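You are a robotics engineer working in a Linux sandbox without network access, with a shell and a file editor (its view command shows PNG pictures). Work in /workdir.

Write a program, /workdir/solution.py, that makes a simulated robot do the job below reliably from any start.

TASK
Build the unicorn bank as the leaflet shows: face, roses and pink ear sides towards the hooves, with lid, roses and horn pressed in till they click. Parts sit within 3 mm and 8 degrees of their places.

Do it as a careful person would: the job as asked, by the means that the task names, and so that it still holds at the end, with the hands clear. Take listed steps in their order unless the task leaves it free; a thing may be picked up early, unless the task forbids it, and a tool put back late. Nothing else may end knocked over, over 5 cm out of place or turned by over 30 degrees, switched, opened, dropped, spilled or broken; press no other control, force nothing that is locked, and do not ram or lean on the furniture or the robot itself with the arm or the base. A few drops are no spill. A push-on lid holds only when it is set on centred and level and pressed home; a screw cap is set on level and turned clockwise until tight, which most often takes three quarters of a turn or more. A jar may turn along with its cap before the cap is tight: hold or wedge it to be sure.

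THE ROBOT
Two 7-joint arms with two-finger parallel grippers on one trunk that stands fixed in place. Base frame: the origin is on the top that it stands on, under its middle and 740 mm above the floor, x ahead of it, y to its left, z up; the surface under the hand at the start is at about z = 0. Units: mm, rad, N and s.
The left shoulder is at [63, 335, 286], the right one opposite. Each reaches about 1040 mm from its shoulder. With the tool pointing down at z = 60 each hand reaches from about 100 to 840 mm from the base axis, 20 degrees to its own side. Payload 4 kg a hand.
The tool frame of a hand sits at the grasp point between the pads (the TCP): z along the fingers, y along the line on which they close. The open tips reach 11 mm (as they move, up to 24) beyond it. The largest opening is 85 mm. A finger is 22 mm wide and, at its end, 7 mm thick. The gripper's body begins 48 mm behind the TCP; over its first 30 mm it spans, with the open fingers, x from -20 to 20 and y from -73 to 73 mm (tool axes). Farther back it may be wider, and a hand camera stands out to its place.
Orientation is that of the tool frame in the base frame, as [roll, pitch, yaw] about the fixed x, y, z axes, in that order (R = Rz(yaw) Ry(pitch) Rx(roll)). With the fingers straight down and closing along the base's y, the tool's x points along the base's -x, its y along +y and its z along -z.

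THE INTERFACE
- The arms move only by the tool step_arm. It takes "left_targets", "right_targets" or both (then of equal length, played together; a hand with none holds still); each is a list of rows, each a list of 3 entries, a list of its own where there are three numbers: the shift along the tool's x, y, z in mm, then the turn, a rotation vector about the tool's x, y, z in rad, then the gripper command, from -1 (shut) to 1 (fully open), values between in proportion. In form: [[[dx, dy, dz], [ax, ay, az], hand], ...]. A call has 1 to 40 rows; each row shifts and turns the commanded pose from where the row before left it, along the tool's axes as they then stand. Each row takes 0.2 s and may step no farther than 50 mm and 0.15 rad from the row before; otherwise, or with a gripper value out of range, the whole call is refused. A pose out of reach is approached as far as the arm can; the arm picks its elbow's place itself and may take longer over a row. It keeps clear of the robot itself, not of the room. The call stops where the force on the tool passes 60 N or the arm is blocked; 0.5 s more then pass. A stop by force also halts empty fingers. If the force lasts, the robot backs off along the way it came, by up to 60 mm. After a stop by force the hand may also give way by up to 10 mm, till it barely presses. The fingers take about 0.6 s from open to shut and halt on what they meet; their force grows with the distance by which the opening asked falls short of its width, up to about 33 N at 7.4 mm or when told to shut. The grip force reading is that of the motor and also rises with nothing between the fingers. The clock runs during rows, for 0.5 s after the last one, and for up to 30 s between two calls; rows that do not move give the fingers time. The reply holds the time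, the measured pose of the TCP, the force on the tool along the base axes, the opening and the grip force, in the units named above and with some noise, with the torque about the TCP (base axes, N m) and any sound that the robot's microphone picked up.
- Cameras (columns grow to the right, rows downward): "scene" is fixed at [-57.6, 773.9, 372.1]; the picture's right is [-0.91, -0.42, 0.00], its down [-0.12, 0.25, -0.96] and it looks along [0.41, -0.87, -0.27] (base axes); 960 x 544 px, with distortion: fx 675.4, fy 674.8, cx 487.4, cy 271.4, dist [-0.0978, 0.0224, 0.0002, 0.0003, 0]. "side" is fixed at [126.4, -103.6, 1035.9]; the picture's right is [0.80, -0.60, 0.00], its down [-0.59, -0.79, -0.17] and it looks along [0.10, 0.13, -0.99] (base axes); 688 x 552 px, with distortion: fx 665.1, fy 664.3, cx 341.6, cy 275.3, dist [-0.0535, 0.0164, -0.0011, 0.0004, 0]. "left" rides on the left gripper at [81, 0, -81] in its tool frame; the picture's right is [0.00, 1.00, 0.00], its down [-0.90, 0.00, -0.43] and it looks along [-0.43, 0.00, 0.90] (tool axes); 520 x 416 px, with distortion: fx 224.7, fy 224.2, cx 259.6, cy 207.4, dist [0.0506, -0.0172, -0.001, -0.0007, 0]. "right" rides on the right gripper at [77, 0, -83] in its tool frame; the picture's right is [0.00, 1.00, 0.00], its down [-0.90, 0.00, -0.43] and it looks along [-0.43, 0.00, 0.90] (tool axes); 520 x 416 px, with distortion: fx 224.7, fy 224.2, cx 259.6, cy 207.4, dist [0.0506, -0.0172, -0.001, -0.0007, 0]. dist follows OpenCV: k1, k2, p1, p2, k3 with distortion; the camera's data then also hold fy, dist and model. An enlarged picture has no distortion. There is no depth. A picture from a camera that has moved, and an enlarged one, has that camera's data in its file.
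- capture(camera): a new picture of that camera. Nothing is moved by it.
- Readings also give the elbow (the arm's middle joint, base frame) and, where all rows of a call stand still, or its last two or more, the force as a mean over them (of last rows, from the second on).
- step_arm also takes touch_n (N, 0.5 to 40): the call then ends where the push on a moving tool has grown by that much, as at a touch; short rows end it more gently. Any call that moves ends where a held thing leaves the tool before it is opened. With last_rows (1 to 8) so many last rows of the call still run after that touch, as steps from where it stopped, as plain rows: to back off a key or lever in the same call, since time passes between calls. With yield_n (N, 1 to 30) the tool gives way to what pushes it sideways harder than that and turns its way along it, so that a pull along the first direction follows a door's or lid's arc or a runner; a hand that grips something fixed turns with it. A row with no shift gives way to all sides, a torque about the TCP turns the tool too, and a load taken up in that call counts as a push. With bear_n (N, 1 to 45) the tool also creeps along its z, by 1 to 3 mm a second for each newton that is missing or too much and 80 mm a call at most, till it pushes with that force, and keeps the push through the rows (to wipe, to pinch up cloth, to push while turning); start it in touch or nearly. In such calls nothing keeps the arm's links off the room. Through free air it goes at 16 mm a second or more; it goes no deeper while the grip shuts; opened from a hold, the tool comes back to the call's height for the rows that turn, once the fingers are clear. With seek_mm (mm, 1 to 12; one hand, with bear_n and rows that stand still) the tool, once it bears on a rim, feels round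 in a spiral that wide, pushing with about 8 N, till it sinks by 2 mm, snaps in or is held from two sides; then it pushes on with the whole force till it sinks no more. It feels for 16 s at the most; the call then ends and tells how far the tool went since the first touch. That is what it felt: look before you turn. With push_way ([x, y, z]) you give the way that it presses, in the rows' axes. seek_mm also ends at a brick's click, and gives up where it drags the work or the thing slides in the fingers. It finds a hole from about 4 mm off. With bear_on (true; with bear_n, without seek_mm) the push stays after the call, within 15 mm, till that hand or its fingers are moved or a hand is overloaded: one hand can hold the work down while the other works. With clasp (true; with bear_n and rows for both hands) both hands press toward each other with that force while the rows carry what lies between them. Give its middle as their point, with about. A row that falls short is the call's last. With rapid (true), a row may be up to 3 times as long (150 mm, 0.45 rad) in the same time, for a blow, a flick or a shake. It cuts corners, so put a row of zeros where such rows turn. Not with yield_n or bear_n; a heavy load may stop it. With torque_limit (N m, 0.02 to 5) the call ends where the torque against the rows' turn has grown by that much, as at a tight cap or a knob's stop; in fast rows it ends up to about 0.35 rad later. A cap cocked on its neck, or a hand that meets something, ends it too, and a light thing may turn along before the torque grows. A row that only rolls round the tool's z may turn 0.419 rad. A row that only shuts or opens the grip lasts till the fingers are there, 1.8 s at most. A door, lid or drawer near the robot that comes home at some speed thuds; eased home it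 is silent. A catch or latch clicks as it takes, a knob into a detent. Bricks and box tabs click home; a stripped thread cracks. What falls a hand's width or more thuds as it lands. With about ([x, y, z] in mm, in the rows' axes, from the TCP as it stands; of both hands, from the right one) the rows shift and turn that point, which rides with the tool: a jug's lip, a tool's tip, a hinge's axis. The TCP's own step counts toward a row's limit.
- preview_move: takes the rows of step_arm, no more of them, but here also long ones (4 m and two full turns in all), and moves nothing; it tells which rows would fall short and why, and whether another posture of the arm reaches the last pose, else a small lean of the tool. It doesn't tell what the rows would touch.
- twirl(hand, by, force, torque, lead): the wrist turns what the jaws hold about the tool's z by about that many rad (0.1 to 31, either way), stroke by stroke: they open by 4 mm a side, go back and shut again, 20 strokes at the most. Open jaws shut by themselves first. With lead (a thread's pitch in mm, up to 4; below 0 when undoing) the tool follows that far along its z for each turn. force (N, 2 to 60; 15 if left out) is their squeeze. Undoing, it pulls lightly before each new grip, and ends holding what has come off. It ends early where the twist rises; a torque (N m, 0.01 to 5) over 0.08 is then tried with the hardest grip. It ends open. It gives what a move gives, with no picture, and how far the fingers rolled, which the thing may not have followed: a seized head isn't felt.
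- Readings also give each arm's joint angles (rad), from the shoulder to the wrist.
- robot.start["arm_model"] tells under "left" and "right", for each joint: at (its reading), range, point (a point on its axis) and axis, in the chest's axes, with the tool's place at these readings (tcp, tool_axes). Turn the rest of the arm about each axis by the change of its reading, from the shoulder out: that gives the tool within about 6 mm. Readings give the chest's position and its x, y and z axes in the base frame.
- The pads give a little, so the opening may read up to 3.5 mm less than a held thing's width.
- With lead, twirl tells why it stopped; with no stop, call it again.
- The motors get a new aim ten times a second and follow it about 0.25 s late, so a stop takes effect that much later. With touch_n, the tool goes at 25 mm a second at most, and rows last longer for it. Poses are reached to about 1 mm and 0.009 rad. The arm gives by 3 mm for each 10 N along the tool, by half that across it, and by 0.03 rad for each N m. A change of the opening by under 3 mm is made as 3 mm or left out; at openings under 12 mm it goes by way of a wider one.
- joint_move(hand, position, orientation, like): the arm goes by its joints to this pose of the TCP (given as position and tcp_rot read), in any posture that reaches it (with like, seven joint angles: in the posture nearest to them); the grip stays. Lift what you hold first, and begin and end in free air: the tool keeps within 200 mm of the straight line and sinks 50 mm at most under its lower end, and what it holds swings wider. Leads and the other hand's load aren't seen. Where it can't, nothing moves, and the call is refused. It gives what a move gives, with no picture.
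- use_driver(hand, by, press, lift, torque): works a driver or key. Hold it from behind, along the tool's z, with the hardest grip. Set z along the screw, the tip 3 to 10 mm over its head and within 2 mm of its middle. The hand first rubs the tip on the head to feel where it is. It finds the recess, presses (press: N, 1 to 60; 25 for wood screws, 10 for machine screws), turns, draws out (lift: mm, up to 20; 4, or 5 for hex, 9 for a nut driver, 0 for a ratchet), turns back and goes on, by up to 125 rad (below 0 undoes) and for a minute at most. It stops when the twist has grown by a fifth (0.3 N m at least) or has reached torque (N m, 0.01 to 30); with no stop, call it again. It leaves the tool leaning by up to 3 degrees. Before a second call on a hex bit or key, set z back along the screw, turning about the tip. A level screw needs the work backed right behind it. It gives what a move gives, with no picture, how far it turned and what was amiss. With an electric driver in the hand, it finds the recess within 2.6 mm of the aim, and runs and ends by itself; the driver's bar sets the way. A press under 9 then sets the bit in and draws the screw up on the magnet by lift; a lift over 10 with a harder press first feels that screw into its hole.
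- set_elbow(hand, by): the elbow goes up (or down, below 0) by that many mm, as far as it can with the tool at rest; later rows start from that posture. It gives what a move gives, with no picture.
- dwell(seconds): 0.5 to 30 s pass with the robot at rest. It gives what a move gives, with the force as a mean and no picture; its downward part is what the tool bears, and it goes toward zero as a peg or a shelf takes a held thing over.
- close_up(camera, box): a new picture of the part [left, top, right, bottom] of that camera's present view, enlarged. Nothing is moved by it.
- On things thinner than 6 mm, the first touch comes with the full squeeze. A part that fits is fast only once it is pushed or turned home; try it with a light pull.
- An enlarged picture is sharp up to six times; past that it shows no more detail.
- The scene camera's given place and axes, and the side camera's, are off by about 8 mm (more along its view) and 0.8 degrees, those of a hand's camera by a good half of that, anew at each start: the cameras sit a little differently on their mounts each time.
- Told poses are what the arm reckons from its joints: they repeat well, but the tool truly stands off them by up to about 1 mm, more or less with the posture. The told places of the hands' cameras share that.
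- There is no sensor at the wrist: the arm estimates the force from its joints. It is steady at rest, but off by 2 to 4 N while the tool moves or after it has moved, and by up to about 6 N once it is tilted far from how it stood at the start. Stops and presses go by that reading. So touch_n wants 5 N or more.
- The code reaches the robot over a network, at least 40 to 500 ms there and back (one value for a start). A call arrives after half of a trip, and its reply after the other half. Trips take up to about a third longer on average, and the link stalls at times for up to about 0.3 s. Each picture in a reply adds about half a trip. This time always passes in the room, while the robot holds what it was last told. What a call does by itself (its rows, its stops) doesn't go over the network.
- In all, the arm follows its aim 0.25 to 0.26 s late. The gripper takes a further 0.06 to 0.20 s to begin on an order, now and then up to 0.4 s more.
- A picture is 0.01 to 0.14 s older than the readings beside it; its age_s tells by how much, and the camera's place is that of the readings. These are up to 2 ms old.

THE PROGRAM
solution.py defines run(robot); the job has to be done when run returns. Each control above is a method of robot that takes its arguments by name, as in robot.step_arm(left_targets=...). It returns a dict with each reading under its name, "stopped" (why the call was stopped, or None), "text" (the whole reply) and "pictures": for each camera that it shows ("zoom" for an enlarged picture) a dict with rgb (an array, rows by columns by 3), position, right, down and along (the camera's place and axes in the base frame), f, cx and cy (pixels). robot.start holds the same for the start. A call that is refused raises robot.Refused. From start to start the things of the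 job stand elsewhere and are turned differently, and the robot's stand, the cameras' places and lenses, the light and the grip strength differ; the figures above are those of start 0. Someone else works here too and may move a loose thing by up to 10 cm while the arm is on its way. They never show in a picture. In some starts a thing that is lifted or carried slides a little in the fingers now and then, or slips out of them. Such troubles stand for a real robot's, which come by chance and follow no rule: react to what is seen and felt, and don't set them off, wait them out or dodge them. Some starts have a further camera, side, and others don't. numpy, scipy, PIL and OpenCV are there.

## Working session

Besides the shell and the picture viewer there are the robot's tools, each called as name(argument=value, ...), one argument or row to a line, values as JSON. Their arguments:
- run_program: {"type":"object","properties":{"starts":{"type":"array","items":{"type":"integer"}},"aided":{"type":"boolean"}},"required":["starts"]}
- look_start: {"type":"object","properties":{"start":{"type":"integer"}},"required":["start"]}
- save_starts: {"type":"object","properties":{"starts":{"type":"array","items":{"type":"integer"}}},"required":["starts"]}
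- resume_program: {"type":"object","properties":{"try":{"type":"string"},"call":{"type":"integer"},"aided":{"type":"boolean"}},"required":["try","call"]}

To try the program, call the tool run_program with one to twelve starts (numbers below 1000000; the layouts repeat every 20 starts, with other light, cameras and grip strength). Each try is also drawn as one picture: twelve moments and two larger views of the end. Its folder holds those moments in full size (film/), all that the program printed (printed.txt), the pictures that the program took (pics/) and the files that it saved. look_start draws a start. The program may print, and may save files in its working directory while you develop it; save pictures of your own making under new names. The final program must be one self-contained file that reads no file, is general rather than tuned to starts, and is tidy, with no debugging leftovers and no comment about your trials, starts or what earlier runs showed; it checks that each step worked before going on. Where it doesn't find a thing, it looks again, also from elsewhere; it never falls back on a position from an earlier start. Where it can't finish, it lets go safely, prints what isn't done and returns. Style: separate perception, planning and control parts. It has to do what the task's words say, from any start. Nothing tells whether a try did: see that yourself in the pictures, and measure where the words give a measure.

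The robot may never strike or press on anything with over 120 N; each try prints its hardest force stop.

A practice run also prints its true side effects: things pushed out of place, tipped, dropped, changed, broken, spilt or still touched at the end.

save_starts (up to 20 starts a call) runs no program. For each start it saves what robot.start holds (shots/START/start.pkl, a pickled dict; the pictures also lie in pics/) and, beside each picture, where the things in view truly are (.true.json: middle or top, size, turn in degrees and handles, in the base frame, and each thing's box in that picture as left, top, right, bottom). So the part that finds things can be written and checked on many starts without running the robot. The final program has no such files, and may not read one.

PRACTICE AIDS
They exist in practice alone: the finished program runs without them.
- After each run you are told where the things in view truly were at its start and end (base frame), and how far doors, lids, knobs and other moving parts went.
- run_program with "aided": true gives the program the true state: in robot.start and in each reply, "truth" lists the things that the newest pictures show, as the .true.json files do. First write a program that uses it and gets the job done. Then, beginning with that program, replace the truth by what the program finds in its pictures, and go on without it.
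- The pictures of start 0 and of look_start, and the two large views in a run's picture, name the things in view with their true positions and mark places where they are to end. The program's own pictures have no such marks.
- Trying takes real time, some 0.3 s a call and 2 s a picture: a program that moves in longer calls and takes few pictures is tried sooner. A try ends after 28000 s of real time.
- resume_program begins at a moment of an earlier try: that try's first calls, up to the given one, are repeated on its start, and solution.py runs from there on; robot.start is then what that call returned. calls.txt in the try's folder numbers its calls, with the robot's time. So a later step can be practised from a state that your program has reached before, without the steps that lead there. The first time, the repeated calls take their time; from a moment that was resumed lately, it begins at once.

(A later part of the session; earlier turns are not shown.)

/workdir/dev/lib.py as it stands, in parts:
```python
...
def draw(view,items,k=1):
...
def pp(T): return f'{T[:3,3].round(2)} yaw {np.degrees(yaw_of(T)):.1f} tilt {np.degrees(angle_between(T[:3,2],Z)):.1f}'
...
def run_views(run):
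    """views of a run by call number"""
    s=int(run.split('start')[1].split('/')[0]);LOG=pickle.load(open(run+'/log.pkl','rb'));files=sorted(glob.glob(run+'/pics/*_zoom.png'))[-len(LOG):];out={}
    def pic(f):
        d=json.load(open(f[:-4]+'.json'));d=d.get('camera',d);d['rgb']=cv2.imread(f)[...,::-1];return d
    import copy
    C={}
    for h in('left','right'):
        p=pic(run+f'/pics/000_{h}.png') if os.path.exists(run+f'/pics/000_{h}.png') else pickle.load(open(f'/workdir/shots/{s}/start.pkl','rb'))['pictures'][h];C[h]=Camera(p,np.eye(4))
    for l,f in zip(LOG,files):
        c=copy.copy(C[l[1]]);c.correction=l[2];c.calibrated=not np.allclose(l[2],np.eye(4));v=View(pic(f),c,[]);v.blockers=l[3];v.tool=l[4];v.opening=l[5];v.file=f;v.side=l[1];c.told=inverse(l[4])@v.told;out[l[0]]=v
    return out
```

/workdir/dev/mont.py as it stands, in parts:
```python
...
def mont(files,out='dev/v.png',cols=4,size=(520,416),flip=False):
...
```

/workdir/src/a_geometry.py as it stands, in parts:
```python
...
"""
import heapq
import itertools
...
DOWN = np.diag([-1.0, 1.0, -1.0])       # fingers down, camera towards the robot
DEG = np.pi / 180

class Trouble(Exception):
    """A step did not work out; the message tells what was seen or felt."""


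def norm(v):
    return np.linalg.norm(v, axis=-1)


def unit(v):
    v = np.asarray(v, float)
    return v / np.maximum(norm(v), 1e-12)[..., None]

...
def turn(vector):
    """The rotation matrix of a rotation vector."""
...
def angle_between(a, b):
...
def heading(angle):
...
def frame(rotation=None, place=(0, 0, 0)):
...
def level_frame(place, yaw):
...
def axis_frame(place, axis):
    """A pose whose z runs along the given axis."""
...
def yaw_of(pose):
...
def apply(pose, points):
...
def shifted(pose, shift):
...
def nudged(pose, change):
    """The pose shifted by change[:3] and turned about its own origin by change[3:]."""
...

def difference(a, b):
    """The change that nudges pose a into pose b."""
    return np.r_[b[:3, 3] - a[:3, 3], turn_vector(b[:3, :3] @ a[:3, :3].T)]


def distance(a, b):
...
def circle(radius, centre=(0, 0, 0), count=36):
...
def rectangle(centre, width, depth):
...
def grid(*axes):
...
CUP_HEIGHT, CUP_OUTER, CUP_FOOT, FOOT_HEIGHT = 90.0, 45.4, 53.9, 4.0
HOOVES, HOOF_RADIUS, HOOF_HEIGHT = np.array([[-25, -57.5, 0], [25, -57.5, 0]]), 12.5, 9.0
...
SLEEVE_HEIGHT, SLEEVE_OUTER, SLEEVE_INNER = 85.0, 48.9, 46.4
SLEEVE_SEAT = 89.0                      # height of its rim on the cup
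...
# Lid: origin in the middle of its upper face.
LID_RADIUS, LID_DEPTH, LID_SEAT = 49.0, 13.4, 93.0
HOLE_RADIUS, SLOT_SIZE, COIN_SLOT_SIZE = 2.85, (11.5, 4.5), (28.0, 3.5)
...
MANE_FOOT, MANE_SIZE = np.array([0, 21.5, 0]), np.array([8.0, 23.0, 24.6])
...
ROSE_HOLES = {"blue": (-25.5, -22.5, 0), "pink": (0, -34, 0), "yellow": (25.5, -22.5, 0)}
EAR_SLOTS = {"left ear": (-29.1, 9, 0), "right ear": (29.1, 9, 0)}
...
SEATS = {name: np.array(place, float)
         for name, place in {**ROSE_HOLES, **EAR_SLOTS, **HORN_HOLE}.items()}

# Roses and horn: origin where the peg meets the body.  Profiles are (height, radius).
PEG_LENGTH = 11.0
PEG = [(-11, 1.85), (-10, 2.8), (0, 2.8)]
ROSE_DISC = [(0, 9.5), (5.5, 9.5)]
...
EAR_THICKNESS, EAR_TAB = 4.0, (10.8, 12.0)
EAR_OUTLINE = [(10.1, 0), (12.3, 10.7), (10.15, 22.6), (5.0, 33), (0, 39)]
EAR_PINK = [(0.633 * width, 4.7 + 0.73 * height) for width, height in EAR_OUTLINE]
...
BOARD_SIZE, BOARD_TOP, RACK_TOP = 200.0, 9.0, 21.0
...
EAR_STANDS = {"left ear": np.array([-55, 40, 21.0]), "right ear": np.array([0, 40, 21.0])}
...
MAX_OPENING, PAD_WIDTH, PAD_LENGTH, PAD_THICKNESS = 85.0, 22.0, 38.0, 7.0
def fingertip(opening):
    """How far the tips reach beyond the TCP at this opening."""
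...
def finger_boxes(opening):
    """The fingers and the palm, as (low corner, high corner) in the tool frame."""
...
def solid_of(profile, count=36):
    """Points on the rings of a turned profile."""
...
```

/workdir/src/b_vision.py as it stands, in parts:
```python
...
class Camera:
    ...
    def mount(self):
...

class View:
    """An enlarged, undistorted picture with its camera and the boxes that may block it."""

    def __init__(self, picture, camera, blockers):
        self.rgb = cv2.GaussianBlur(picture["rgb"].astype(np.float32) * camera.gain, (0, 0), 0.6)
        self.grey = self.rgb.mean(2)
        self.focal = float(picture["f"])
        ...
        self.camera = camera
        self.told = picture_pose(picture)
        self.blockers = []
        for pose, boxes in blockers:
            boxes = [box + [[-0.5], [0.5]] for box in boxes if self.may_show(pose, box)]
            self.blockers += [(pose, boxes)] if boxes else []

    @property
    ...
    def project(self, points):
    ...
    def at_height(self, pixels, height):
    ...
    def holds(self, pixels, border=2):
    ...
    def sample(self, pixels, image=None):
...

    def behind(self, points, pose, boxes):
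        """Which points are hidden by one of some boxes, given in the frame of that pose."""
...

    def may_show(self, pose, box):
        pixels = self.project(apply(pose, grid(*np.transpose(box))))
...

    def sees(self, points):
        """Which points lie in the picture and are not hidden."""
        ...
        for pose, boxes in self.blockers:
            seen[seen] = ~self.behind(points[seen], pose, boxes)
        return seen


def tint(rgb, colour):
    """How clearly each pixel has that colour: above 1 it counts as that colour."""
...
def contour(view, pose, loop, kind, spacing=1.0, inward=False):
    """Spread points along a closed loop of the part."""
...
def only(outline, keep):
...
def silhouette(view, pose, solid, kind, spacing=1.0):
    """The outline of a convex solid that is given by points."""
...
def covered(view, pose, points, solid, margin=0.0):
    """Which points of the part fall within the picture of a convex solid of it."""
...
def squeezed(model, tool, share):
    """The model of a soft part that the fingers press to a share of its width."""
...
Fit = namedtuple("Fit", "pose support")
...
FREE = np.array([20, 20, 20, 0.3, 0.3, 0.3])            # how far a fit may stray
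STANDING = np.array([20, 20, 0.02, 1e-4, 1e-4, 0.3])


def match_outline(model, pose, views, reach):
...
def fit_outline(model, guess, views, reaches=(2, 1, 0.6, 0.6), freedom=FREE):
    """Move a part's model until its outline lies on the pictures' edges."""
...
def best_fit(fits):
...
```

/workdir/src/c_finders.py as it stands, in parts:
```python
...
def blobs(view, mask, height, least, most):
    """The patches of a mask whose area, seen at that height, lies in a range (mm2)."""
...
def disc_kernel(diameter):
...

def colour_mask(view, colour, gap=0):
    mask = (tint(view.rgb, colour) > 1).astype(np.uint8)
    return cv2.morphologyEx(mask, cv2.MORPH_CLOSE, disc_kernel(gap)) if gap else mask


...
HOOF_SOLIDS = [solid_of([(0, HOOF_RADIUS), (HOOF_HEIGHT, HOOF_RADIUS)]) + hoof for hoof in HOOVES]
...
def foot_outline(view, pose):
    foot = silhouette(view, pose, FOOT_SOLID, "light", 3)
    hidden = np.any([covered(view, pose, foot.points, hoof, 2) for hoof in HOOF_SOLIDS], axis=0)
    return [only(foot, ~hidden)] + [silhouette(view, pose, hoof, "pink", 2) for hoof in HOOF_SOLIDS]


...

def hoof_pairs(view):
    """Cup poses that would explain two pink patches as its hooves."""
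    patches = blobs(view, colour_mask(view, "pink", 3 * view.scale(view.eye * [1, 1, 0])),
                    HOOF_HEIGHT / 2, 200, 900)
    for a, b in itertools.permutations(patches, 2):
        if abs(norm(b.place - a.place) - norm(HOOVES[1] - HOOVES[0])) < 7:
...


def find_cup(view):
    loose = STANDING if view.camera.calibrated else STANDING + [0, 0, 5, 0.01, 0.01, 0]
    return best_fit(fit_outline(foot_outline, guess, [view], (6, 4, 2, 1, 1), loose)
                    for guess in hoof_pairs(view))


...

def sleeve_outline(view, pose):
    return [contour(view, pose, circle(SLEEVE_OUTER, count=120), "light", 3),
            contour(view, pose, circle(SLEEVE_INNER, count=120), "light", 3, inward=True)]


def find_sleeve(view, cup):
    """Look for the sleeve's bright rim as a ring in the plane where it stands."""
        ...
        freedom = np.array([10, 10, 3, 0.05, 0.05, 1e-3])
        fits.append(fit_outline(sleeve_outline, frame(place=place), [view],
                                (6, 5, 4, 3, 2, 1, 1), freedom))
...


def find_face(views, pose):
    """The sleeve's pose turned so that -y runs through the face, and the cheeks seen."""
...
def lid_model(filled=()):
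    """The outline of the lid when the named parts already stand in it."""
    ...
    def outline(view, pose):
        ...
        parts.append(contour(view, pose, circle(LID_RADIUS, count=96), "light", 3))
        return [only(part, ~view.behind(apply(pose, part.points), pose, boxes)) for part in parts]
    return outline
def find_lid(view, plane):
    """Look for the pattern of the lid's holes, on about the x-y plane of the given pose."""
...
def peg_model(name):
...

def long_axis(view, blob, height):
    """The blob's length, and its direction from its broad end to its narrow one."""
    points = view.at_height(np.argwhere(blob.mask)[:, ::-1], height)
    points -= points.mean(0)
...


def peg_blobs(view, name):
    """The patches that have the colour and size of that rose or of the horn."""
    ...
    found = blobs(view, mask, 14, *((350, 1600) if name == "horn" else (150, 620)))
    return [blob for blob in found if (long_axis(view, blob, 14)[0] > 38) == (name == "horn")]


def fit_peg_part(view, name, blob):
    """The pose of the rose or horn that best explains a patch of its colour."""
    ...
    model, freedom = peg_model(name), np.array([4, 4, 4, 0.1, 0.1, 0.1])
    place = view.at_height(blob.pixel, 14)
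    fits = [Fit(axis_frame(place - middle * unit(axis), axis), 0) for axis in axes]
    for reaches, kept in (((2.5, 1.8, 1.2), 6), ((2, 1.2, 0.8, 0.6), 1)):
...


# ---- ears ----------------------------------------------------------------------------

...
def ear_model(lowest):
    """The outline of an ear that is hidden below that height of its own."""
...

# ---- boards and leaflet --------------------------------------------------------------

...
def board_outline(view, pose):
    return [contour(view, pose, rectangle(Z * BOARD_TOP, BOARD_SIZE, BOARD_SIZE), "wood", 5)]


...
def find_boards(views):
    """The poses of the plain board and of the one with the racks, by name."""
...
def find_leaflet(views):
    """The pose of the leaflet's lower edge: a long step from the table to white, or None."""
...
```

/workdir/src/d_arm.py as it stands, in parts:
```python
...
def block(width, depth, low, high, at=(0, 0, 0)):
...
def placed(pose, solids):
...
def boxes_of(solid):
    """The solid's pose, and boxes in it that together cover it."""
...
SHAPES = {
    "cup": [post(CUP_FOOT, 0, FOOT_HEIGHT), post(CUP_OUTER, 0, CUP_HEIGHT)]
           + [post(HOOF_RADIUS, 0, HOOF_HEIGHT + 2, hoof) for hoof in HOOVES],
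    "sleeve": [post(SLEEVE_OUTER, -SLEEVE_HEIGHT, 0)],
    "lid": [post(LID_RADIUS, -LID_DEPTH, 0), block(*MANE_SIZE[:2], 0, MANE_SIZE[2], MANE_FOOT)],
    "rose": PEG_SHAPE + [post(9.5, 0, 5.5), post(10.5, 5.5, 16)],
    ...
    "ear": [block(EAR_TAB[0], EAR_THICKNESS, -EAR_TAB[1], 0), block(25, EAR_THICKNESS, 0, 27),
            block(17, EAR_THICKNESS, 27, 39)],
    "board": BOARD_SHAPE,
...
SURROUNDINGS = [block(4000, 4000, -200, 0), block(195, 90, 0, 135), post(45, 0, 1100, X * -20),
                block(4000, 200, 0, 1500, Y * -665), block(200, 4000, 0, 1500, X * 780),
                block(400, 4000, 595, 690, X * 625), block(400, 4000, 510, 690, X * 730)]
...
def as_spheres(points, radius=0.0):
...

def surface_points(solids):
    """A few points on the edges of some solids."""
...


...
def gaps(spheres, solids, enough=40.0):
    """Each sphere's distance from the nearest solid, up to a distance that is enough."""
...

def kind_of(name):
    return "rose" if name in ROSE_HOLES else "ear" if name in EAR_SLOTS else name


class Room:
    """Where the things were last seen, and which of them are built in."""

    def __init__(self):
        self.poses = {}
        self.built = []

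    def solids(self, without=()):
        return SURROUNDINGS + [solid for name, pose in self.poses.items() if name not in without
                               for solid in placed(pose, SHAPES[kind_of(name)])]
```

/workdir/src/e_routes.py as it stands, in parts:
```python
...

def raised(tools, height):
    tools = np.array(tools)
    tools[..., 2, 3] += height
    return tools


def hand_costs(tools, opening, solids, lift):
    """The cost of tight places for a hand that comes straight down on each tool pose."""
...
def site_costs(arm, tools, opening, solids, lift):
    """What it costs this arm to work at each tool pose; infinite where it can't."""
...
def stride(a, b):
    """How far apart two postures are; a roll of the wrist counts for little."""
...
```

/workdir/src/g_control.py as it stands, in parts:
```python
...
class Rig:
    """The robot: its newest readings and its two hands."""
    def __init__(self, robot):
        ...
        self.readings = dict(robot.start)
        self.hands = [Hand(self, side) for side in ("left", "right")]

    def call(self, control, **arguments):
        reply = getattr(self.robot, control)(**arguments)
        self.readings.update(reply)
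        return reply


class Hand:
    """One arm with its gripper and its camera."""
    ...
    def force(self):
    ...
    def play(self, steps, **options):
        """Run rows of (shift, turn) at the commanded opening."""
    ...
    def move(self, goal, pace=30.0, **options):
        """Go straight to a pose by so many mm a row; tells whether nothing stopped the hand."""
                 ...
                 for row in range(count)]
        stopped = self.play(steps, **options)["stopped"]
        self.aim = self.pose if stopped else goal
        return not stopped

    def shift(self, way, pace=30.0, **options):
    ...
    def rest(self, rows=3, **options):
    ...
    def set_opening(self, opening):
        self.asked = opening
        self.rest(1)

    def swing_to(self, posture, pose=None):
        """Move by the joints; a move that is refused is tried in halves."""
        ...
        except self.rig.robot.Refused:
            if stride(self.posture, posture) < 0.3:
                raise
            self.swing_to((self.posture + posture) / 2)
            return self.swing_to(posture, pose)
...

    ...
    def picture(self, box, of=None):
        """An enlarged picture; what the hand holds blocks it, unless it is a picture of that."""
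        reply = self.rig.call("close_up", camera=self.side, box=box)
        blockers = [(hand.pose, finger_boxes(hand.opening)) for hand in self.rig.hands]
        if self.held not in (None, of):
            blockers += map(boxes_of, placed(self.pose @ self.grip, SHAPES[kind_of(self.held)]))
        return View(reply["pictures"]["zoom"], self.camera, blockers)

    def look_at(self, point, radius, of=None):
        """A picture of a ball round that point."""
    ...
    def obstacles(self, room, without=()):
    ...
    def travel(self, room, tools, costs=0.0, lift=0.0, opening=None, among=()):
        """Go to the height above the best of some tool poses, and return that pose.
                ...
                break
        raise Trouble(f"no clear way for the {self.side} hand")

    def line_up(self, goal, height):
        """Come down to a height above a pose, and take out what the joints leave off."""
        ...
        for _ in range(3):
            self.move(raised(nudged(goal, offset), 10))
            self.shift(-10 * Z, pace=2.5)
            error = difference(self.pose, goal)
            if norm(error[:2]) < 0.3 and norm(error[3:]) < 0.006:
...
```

View /workdir/dev/v.png

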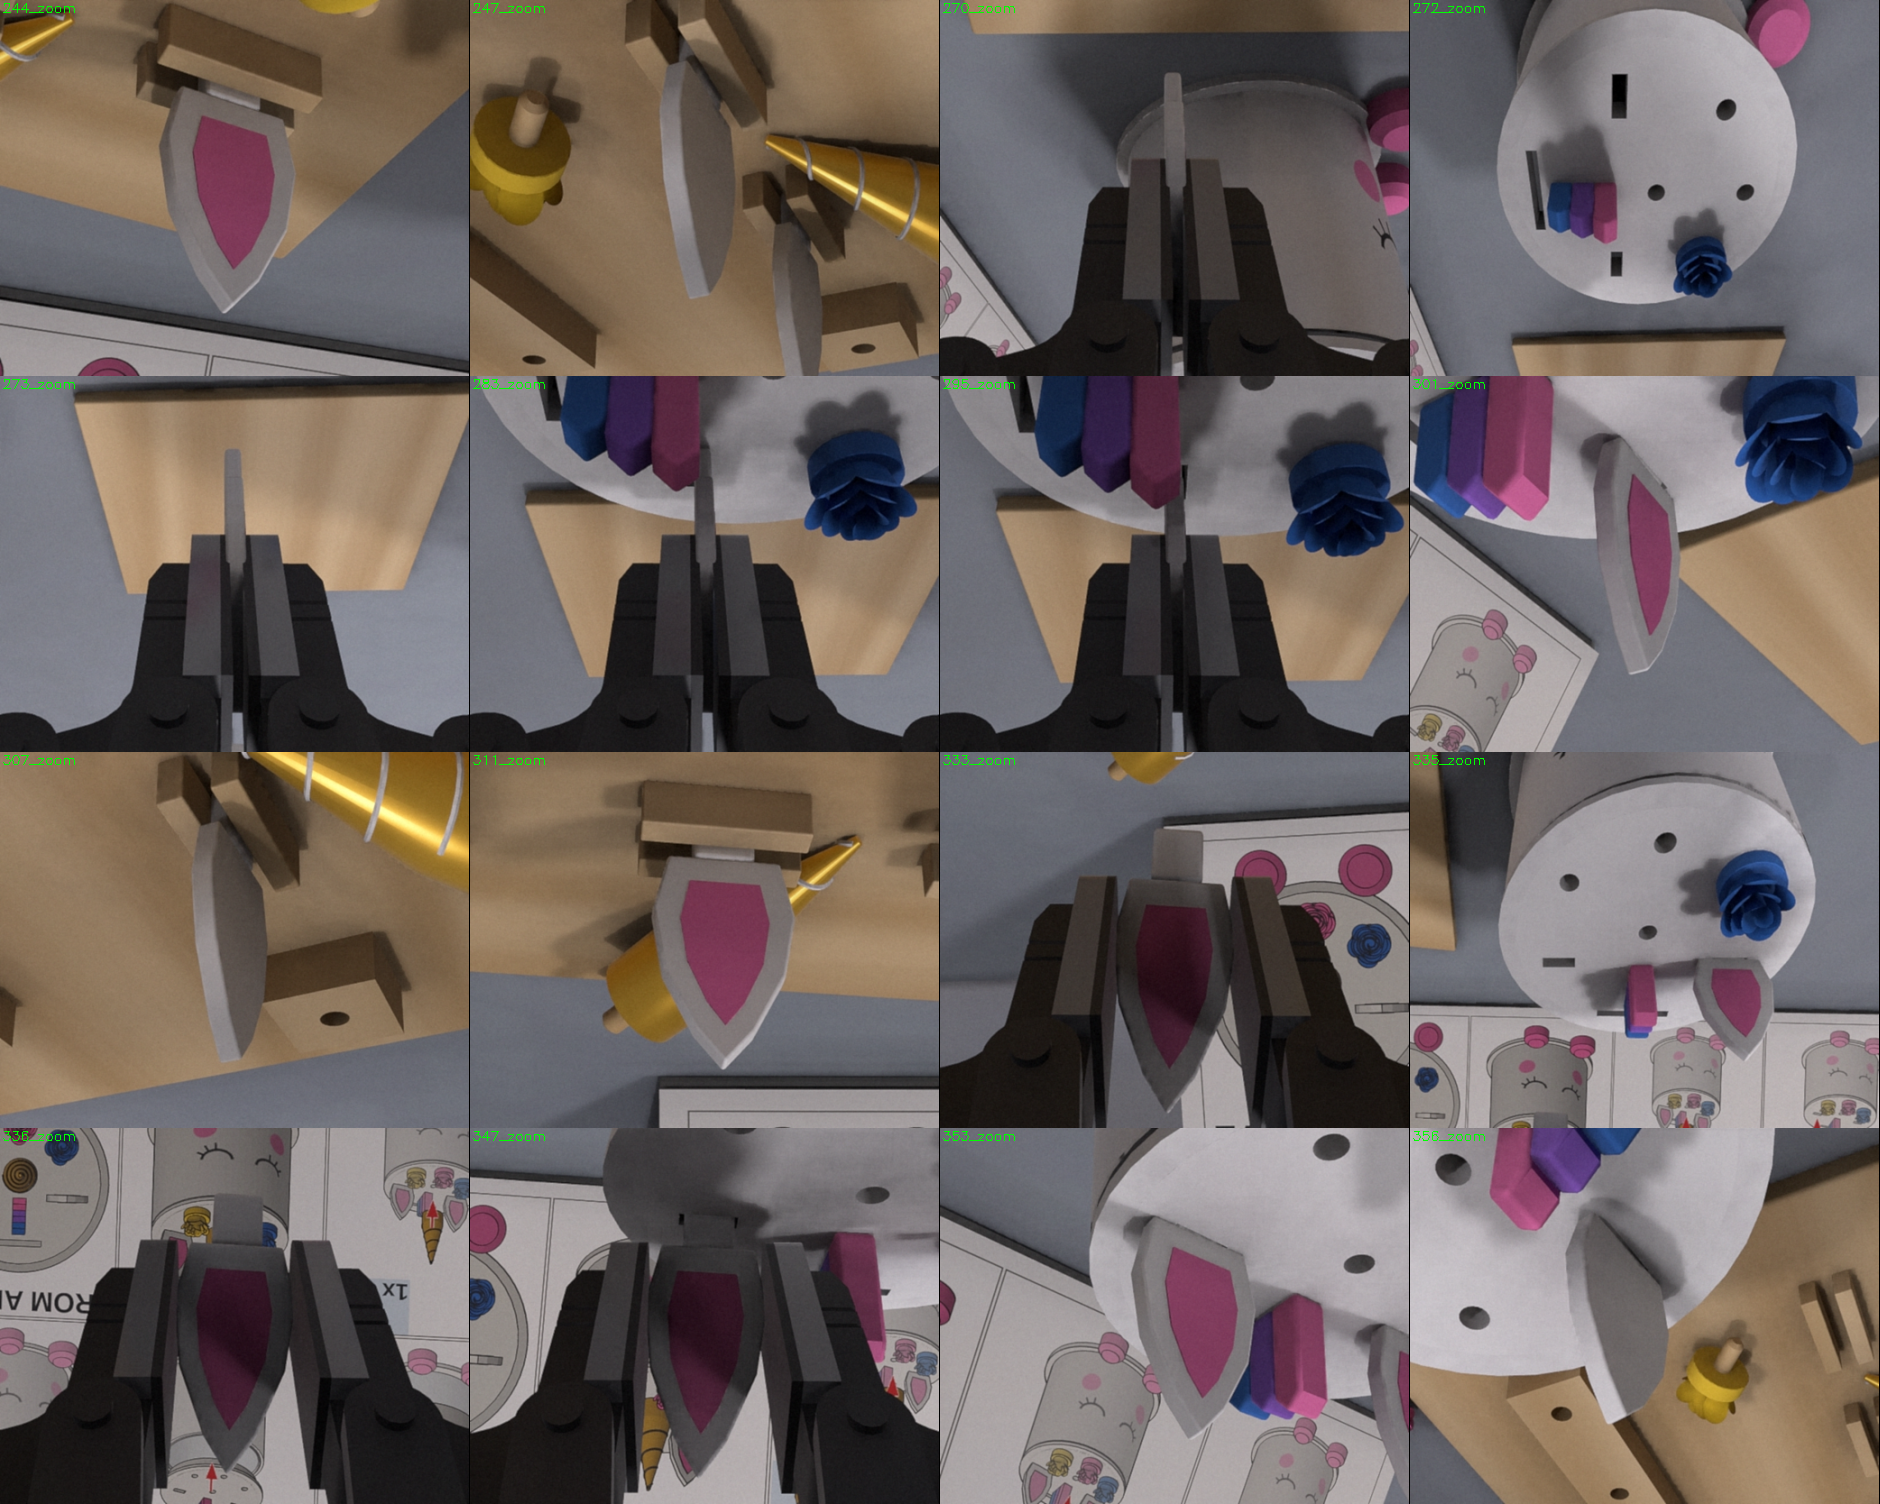

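```bash
cd /workdir && grep -h -o "#.*" runs/0[12]*/printed.txt | sed 's/# [0-9]* //; s/[0-9.]\+/N/g' | cut -c1-330 | sort | uniq -c | sort -rn | head -20; grep -h refused runs/0[12]*/printed.txt | sort | uniq -c
cat > dev/t20.py <<'E'
from lib import *
V=run_views('runs/026_start17')
ims=[]
for ks,g in(((203,206),level_frame((361,-50.5,21.5),-97*DEG)),((262,266),level_frame((354,-105,21.5),-97*DEG)),((257,260),level_frame((347.5,108.5,95),-89*DEG)),((306,309),level_frame((350,57,95),-86*DEG))):
    vs=[V[k] for k in ks]
    f=best_fit(fit_outline(ear_model(1),shifted(g,d),vs,(2,1.5,1,.6,.6)) for d in grid((-1.5,0,1.5),(-1.5,0,1.5),(-1,1)))
    print(pp(f.pose),f.support)
    ims+=[draw(v,[(ear_model(1),f.pose)]) for v in vs]
mont(ims,cols=4,size=(520,416))
for k in(257,260,306,309):
    pass
E
python3 dev/t20.py
```

```text
      8 step_arm ["stopped in row N (left hand): the force on the tool changed by as much as was asked; the commanded pose now lies on the row's line, as far along as the tool got"]
      6 step_arm ["left joints allow a turn about the tool's z of: [N, -N]"]
      2 step_arm ['heard: snap']
      1 step_arm ['left hand out of reach, approached as far as the arm can: row N (row N: joint N, N at its end (N is at the shoulder); short by N mm and N rad)']
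      1 step_arm ['left hand out of reach, approached as far as the arm can: row N (row N: joint N at its end (N is at the shoulder); short by N mm and N rad)']
      1    refused joint_move it found no way there; nothing moved {'hand': 'left', 'position': [301.6445557356732, 96.38111398105195, 179.27546569929024], 'like': [1.0166639270587965, 0.518937216641728, -0.530773757005407, 2.111196611735746, 0.9605277931763926, 1.2954796866293463, 0.4110692889625302], 'orientation': [-3.1355556985823725, 0.7833700781691109, -2.5857905681610402]}
      1    refused joint_move it found no way there; nothing moved {'hand': 'left', 'position': [301.6445557356732, 96.38111398105195, 179.27546569929024], 'like': [1.4078625653064605, 0.4520854885944142, -0.002336185097427141, 2.125268023425982, 0.8260568588286596, 1.097497273104751, 0.583579694892484], 'orientation': [-3.1355556985823725, 0.7833700781691109, -2.5857905681610402]}
      1    refused joint_move it found no way there; nothing moved {'hand': 'left', 'position': [304.3807166689261, 93.06914533229693, 179.2783413335782], 'like': [1.0051647623225484, 0.5914773883072795, -0.4695228817524128, 1.9382699281522178, 0.8270609873253786, 1.4024932240689438, 0.3833585154948408], 'orientation': [-3.1357097595105294, 0.7831949171037129, -2.3240999680632948]}
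      1    refused joint_move it found no way there; nothing moved {'hand': 'left', 'position': [304.3807166689261, 93.06914533229693, 179.2783413335782], 'like': [1.3334313335051378, 0.5347462888478333, -0.0016495638368772597, 1.9509134725090505, 0.6791266781418701, 1.2368694127777147, 0.5667863924680359], 'orientation': [-3.1357097595105294, 0.7831949171037129, -2.3240999680632948]}
      1    refused joint_move it found no way there; nothing moved {'hand': 'left', 'position': [307.88084605793034, 90.57819969314117, 179.28065115340803], 'like': [0.966468058294469, 0.6609908741412334, -0.424876164246576, 1.7748973203563616, 0.7093469228671443, 1.5076039978834046, 0.33774904735247335], 'orientation': [-3.135922489893221, 0.7830539596802648, -2.062450741844569]}
      1    refused joint_move it found no way there; nothing moved {'hand': 'left', 'position': [307.88084605793034, 90.57819969314117, 179.28065115340803], 'like': [1.246094836154488, 0.6119768416389781, -0.0012594848598109385, 1.7864572975357287, 0.5565984352481047, 1.3724023879378153, 0.5245277572039688], 'orientation': [-3.135922489893221, 0.7830539596802648, -2.062450741844569]}
      1    refused joint_move it found no way there; nothing moved {'hand': 'left', 'position': [311.9064158690627, 89.07803089241088, 179.28223774837545], 'like': [0.9087655605353703, 0.7248325764977999, -0.39240514489247, 1.6261817838659507, 0.6003576014493067, 1.6056635430701345, 0.2729387920087885], 'orientation': [-3.136179395585022, 0.7829567958670038, -1.8008326595033441]}
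      1    refused joint_move it found no way there; nothing moved {'hand': 'left', 'position': [311.9064158690627, 89.07803089241088, 179.28223774837545], 'like': [1.1507808394026449, 0.6817119431896443, -0.0010271098313247892, 1.6369314441791594, 0.4471145776078714, 1.498424963063358, 0.4596198604607011], 'orientation': [-3.136179395585022, 0.7829567958670038, -1.8008326595033441]}
      1    refused joint_move it found no way there; nothing moved {'hand': 'left', 'position': [316.18309017226306, 88.67087295472965, 179.28299299465542], 'like': [1.0503858269998818, 0.7414604821939133, -0.0008617450119989027, 1.508148566355741, 0.34268387887344776, 1.6088302517474178, 0.37378777067666924], 'orientation': [-3.1364629941707847, 0.7829100338627728, -1.5392333922052481]}
      1    refused joint_move it found no way there; nothing moved {'hand': 'left', 'position': [316.18309017226306, 88.67087295472965, 179.28299299465542], 'like': [1.2691636298049749, 0.7582982370991589, 0.3703858457423867, 1.5185792641921119, 0.18288450322781102, 1.5568940319558116, 0.5683179744660272], 'orientation': [-3.1364629941707847, 0.7829100338627728, -1.5392333922052481]}
      1    refused joint_move it found no way there; nothing moved {'hand': 'left', 'position': [326.8014644831656, 117.1643153741134, 179.2617359578192], 'like': [0.12818720572458953, 0.5586988940891304, 0.001945856896270922, 1.9026303195855956, -0.637015046562268, 1.2798283493170848, -0.5610066068626096], 'orientation': [-3.137434965495885, 0.7841984797061436, 0.8162748577606518]}
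      2    refused joint_move it found no way there; nothing moved {'hand': 'left', 'position': [373.5526273168882, 84.67307463593801, 201.87200827831782], 'like': [-0.0632251875767065, 1.1411435003442616, -1.2040474238568155, 1.2287439757437613, 0.34010817993091313, 1.7850541212647435, 2.04418340076863], 'orientation': [3.1412711378103317, -0.7908861515827452, -3.0996716038319025]}
      1    refused joint_move it found no way there; nothing moved {'hand': 'left', 'position': [373.74030820248527, 84.6072481585756, 201.47145521059824], 'like': [-0.06592512277643067, 1.1404479811575483, -1.2047224167747583, 1.2318522453283107, 0.3404215035255484, 1.7802794554358783, 2.0409927405137878], 'orientation': [3.141265721064262, -0.7888723547521799, -3.0946732987704464]}
      1 refused [ 0.761  0.827 -0.805  2.189  0.682  1.251  2.744] it found no way there; nothing moved
      1 refused [ 1.014  0.752 -0.101  1.593  0.385  1.564  0.67 ] it found no way there; nothing moved
      1 refused [ 1.05   0.741 -0.001  1.508  0.343  1.609  0.374] it found no way there; nothing moved
[360.86 -50.75  20.67] yaw -96.4 tilt 1.5 0.7974137931034483
[ 354.94 -105.15   20.71] yaw -96.8 tilt 0.7 0.7372881355932204
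[347.53 107.88  95.22] yaw -91.3 tilt 1.2 0.7931034482758621
[350.54  56.66  94.73] yaw -84.1 tilt 0.2 0.7413793103448276
```

View /workdir/dev/v.png

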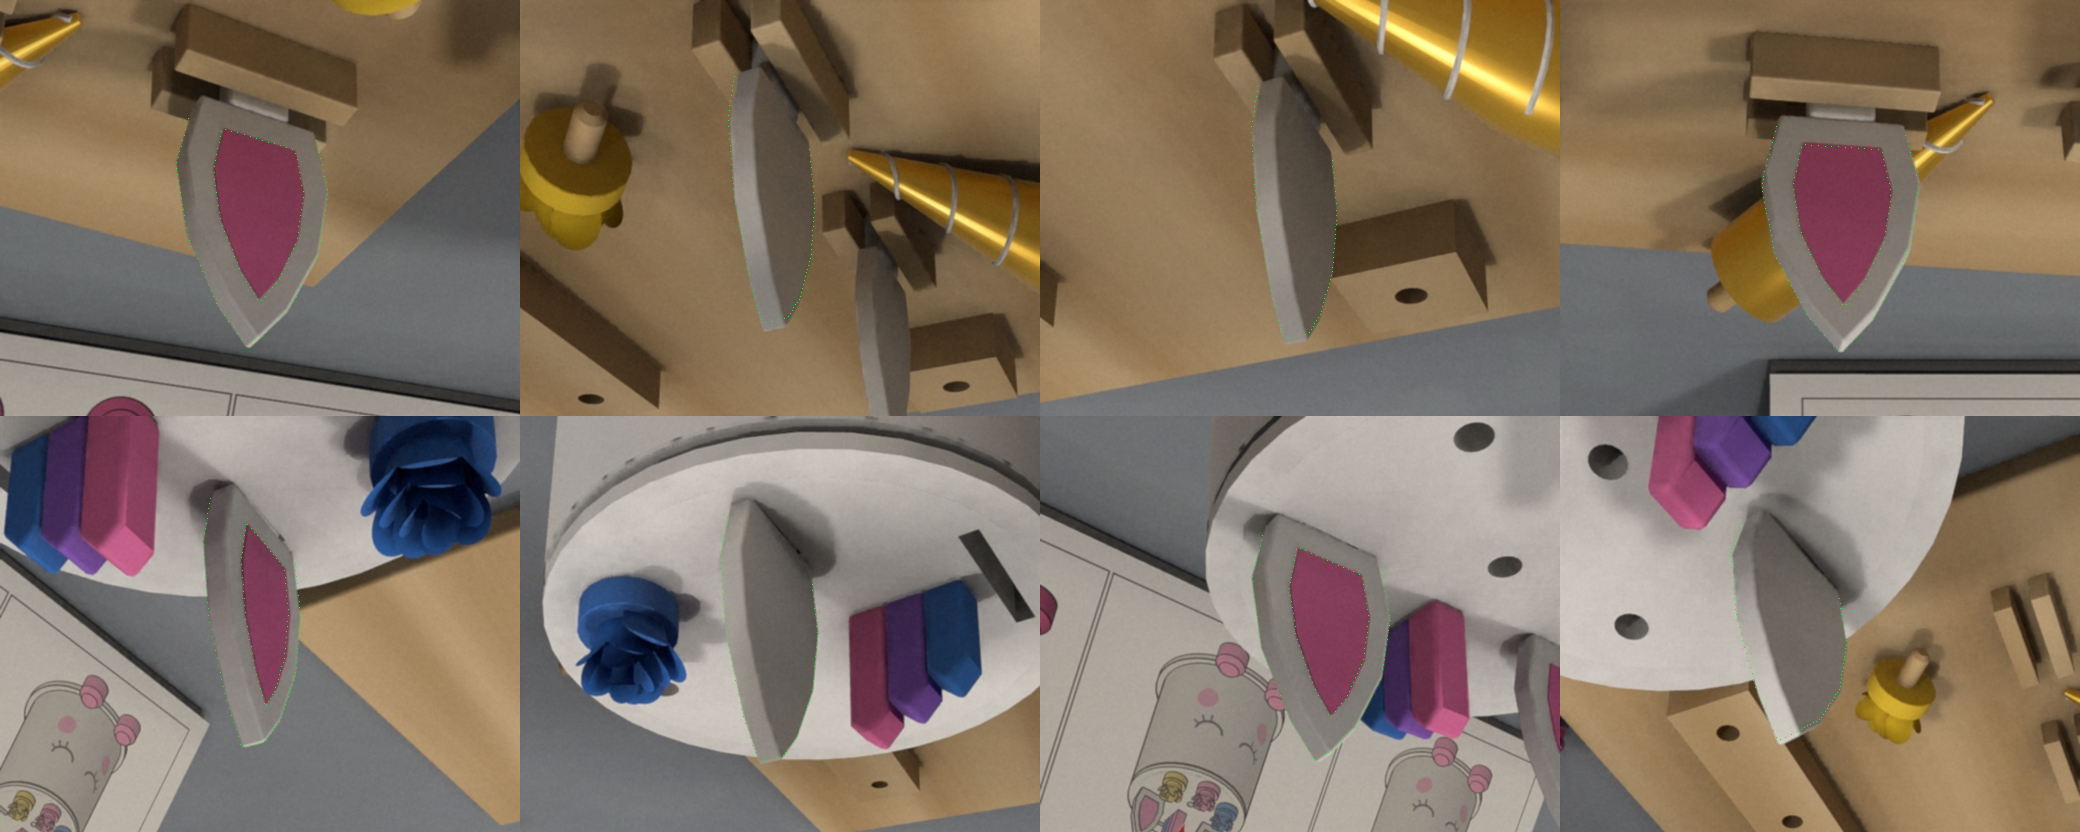

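```bash
cd /workdir && python3 - <<'E'
import re
def sub(f,a,b,n=1):
    s=open(f).read();assert s.count(a)>=1,(f,a);open(f,'w').write(s.replace(a,b) if n==0 else s.replace(a,b,n))
g='src/a_geometry.py'
sub(g,'''class Trouble(Exception):
    """A step did not work out; the message tells what was seen or felt."""
''','''class Trouble(Exception):
    """A step did not work out; the message tells what was seen or felt."""


class Lost(Trouble):
    """A thing is not where it was last seen."""


class OutOfReach(Trouble):
    """A hand can't do what was asked of it."""
''')
sub(g,'import heapq','import copy\nimport heapq')
sub(g,'49.0, 13.4, 93.0','49.0, 13.4, 94.2')
sub(g,'(5.0, 33), (0, 39)]','(5.0, 33), (0, 39.5)]')
sub(g,'''def difference(a, b):''','''def raised(poses, height):
    poses = np.array(poses)
    poses[..., 2, 3] += height
    return poses


def levelled(pose):
    return level_frame(pose[:3, 3], yaw_of(pose))


def difference(a, b):''')
sub(g,'''# Roses and horn: origin''','''

def kind_of(name):
    return "rose" if name in ROSE_HOLES else "ear" if name in EAR_SLOTS else name


# For each kind of part: the height of its middle, and the radius of a ball round it.
EXTENTS = {"cup": (45, 95), "sleeve": (-35, 75), "lid": (0, 62), "rose": (3, 24), "ear": (14, 34),
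           "horn": (22, 44)}


def middle_of(name, pose):
    return apply(pose, EXTENTS[kind_of(name)][0] * Z)


# Roses and horn: origin''')
sub(g,'HORN_HOLE}.items()}\n\n\n\ndef','HORN_HOLE}.items()}\n\n\ndef') if 'HORN_HOLE}.items()}\n\n\n\ndef' in open(g).read() else None
sub('src/e_routes.py','''def raised(tools, height):
    tools = np.array(tools)
    tools[..., 2, 3] += height
    return tools


''','')
d='src/d_arm.py'
sub(d,'''def kind_of(name):
    return "rose" if name in ROSE_HOLES else "ear" if name in EAR_SLOTS else name


''','')
sub(d,'block(17, EAR_THICKNESS, 27, 39)','block(17, EAR_THICKNESS, 27, 41)')
sub(d,'''        self.built = []

    def solids(self, without=()):
        return SURROUNDINGS + [solid for name, pose in self.poses.items() if name not in without
                               for solid in placed(pose, SHAPES[kind_of(name)])]
''','''        self.built = ["cup"]

    def solids(self, without=()):
        return SURROUNDINGS + self.things(without)

    def things(self, without=()):
        return [solid for name, pose in self.poses.items() if name not in without
                for solid in placed(pose, SHAPES[kind_of(name)])]

    def seat(self, name):
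        """The pose at which a part belongs."""
        if name in SEATS:
            return self.poses["lid"] @ frame(place=SEATS[name])
        return raised(self.poses["cup"], SLEEVE_SEAT if name == "sleeve" else LID_SEAT)

    def filled(self):
        return [name for name in self.built if name in SEATS]

    def move_bank(self, name, pose):
        """Take the whole bank to where one of its parts is seen."""
        motion = levelled(pose) @ inverse(self.poses.get(name, np.eye(4)))
        self.poses.update({part: motion @ self.poses.get(part, np.eye(4)) for part in self.built})
''')
b='src/b_vision.py'
sub(b,'''class View:''','''def hidden(eye, points, pose, boxes):
    """Which points lie behind one of some boxes, given in the frame of that pose."""
    eye = apply(inverse(pose), eye)
    way = (apply(inverse(pose), points) - eye)[..., None, :]
    way = np.where(np.abs(way) < 1e-9, 1e-9, way)
    boxes = np.array(boxes)
    a, b = (boxes[:, 0] - eye) / way, (boxes[:, 1] - eye) / way
    enter, leave = np.minimum(a, b).max(-1), np.maximum(a, b).min(-1)
    return ((enter < leave) & (enter < 1) & (leave > 0)).any(-1)


class View:''')
s=open(b).read()
i=s.index('    def behind(');j=s.index('    def may_show')
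s=s[:i]+s[j:]
s=s.replace('''        self.blockers = []
        for pose, boxes in blockers:
            boxes = [box + [[-0.5], [0.5]] for box in boxes if self.may_show(pose, box)]
            self.blockers += [(pose, boxes)] if boxes else []
''','''        self.blockers = self.in_sight(blockers, 0.5)

    def in_sight(self, blockers, margin):
        kept = [(pose, [box + [[-margin], [margin]] for box in boxes if self.may_show(pose, box)])
                for pose, boxes in blockers]
        return [(pose, boxes) for pose, boxes in kept if boxes]

    def past(self, blockers, margin):
        """The same view, with more things that block it."""
        view = copy.copy(self)
        view.blockers = self.blockers + self.in_sight(blockers, margin)
        return view
''').replace('~self.behind(points[seen], pose, boxes)','~hidden(self.eye, points[seen], pose, boxes)')
s=s.replace('''STANDING = np.array([20, 20, 0.02, 1e-4, 1e-4, 0.3])
''','''STANDING = np.array([20, 20, 0.02, 1e-4, 1e-4, 0.3])
LEVEL = np.array([20, 20, 20, 1e-3, 1e-3, 0.3])
''')
open(b,'w').write(s)
c='src/c_finders.py'
sub(c,'~view.behind(apply(pose, part.points), pose, boxes)) for part in parts]','~hidden(view.eye, apply(pose, part.points), pose, boxes))\n                for part in parts]')
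sub(c,'''def colour_mask(view, colour, gap=0):
    mask = (tint(view.rgb, colour) > 1).astype(np.uint8)
    return cv2.morphologyEx(mask, cv2.MORPH_CLOSE, disc_kernel(gap)) if gap else mask
''','''def unblocked(view, mask, height):
    """The part of a mask through which the view reaches down to that height."""
    rows, columns = np.nonzero(mask)
    mask = mask.astype(np.uint8)
    mask[rows, columns] = view.sees(view.at_height(np.c_[columns, rows], height))
    return mask


def colour_mask(view, colour, gap, height):
    """The pixels of a colour that may belong to a thing at that height; gaps (mm) are closed."""
    scale = view.scale(view.at_height(view.size / 2, height))
    return cv2.morphologyEx(unblocked(view, tint(view.rgb, colour) > 1, height), cv2.MORPH_CLOSE,
                            disc_kernel(min(gap * scale, 41)))
''')
sub(c,'''    hidden = np.any([covered(view, pose, foot.points, hoof, 2) for hoof in HOOF_SOLIDS], axis=0)
    return [only(foot, ~hidden)] + [silhouette(view, pose, hoof, "pink", 2) for hoof in HOOF_SOLIDS]
''','''    foot = only(foot, ~np.any([covered(view, pose, foot.points, hoof, 2) for hoof in HOOF_SOLIDS],
                              axis=0))
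    return [foot] + [silhouette(view, pose, hoof, "pink", 2) for hoof in HOOF_SOLIDS]
''')
sub(c,'''def hoof_pairs(view):''','''def sleeved_outline(view, pose):
    """The cup with the sleeve on it: what shows of its foot, and the sleeve's rim."""
    wall = SLEEVE_SOLID + SLEEVE_SEAT * Z
    rim = circle(SLEEVE_OUTER, SLEEVE_SEAT * Z, 120)
    return [only(part, ~covered(view, pose, part.points, wall, 2))
            for part in foot_outline(view, pose)] + [contour(view, pose, rim, "any", 3)]


def hoof_pairs(view):''')
sub(c,'''    patches = blobs(view, colour_mask(view, "pink", 3 * view.scale(view.eye * [1, 1, 0])),
                    HOOF_HEIGHT / 2, 200, 900)
''','''    patches = blobs(view, colour_mask(view, "pink", 3, 0), HOOF_HEIGHT / 2, 200, 900)
''')
sub(c,'''def find_cup(view):
    loose = STANDING if view.camera.calibrated else STANDING + [0, 0, 5, 0.01, 0.01, 0]
    return best_fit(fit_outline(foot_outline, guess, [view], (6, 4, 2, 1, 1), loose)
''','''def find_cup(view, model):
    loose = STANDING if view.camera.calibrated else STANDING + [0, 0, 5, 0.01, 0.01, 0]
    return best_fit(fit_outline(model, guess, [view], (6, 4, 2, 1, 1), loose)
''')
sub(c,'''def sleeve_outline(view, pose):
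    return [contour(view, pose, circle(SLEEVE_OUTER, count=120), "light", 3),
            contour(view, pose, circle(SLEEVE_INNER, count=120), "light", 3, inward=True)]
''','''SLEEVE_SOLID = solid_of([(-SLEEVE_HEIGHT, SLEEVE_OUTER), (0, SLEEVE_OUTER)], 120)


def rim_outline(view, pose):
    return [contour(view, pose, circle(SLEEVE_OUTER, count=120), "light", 3),
            contour(view, pose, circle(SLEEVE_INNER, count=120), "light", 3, inward=True)]


def sleeve_outline(view, pose):
    wall = silhouette(view, pose, SLEEVE_SOLID, "any", 4)
    return rim_outline(view, pose) + [only(wall, wall.points[:, 2] < -1)]
''')
sub(c,'fit_outline(sleeve_outline, frame(place=place)','fit_outline(rim_outline, frame(place=place)')
s=open(c).read()
i=s.index('def peg_blobs');j=s.index('def fit_peg_part')
s=s[:i]+'''def peg_colour(name):
    return ("yellow", 3) if name in ("yellow", "horn") else (name, 1.5)


def peg_blobs(view, name, floor):
    """The patches that have the colour and size of that rose or of the horn, on some floor."""
    mask = colour_mask(view, *peg_colour(name), floor + 4)
    found = blobs(view, mask, floor + 14, *((350, 1600) if name == "horn" else (150, 620)))
    return [blob for blob in found if (long_axis(view, blob)[0] > 38) == (name == "horn")]


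'''+s[j:]
s=s.replace('def long_axis(view, blob, height):','def long_axis(view, blob):').replace('np.argwhere(blob.mask)[:, ::-1], height)','np.argwhere(blob.mask)[:, ::-1], blob.place[2])').replace('long_axis(view, blob, 14)','long_axis(view, blob)')
s=s.replace('''    place = view.at_height(blob.pixel, 14)
    fits = [Fit(axis_frame(place - middle''','''    fits = [Fit(axis_frame(blob.place - middle''')
s=s.replace('''# ---- ears ---''','''def colour_share(view, name, pose):
    """How much of a rose or the horn at that pose shows in its colour."""
    points = apply(pose, solid_of([(3, 6), (8, 6), (13, 4)] if name != "horn" else
                                  [(16, 6), (26, 4), (36, 2), (46, 1)], 12))
    colours = view.sample(view.project(points)[None])[0][view.sees(points)]
    return np.sum(tint(colours, peg_colour(name)[0]) > 0.8) / max(len(colours), 12)


# ---- ears ---''')
s=s.replace('''# ---- boards and leaflet ---''','''def find_standing_ear(view, guess):
    """Look for an ear near a guess at which its pink side shows."""
    middle = apply(guess, (0, -EAR_THICKNESS / 2, 16.5))
    mask = colour_mask(view, "pink", 1, middle[2])
    rays = [view.rays(blob.pixel) for blob in blobs(view, mask, middle[2], 60, 600)]
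    normal = guess[:3, 1]
    shifts = [view.eye + ray * ((middle - view.eye) @ normal) / (ray @ normal) - middle
              for ray in rays]
    return best_fit(fit_outline(ear_model(1), shifted(guess, shift), [view], (2.5, 1.5, 1, 0.6))
                    for shift in shifts + [np.zeros(3)] if norm(shift) < 12)


def model_of(name, held=False):
    if name in EAR_SLOTS:
        return ear_model(-EAR_TAB[1] - 1 if held else 1)
    return sleeve_outline if name == "sleeve" else lid_model() if name == "lid" else peg_model(name)


# ---- boards and leaflet ---''')
s=s.replace('''    return [contour(view, pose, rectangle(Z * BOARD_TOP, BOARD_SIZE, BOARD_SIZE), "wood", 5)]''','''    solid = np.vstack([rectangle(Z * height, BOARD_SIZE, BOARD_SIZE) for height in (0, BOARD_TOP)])
    return [silhouette(view, pose, solid, "wood", 5)]''')
open(c,'w').write(s)
sub('src/d_arm.py','''def surface_points(solids):''','''def surface_points(solids):''')
E
cat > src/f_grasps.py <<'E'
# ======================================================================================
# Planning: viewpoints and grasps
# ======================================================================================

def tilted_tools(yaws, tilts):
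    """Tool orientations, by degrees of yaw and of tilt towards the camera's side."""
    return np.array([turn(Z * yaw * DEG) @ turn(Y * tilt * DEG) @ DOWN
                     for yaw in yaws for tilt in tilts])


def upright_tools(place, yaws=range(0, 360, 15)):
    return np.array([frame(rotation, place) for rotation in tilted_tools(yaws, [0])])


def viewpoints(camera, point, span, solids):
    """Tool poses from which the camera has the point that far off, clear of the fingers.

    With them come the directions from the point to the camera, and costs for blocked sight
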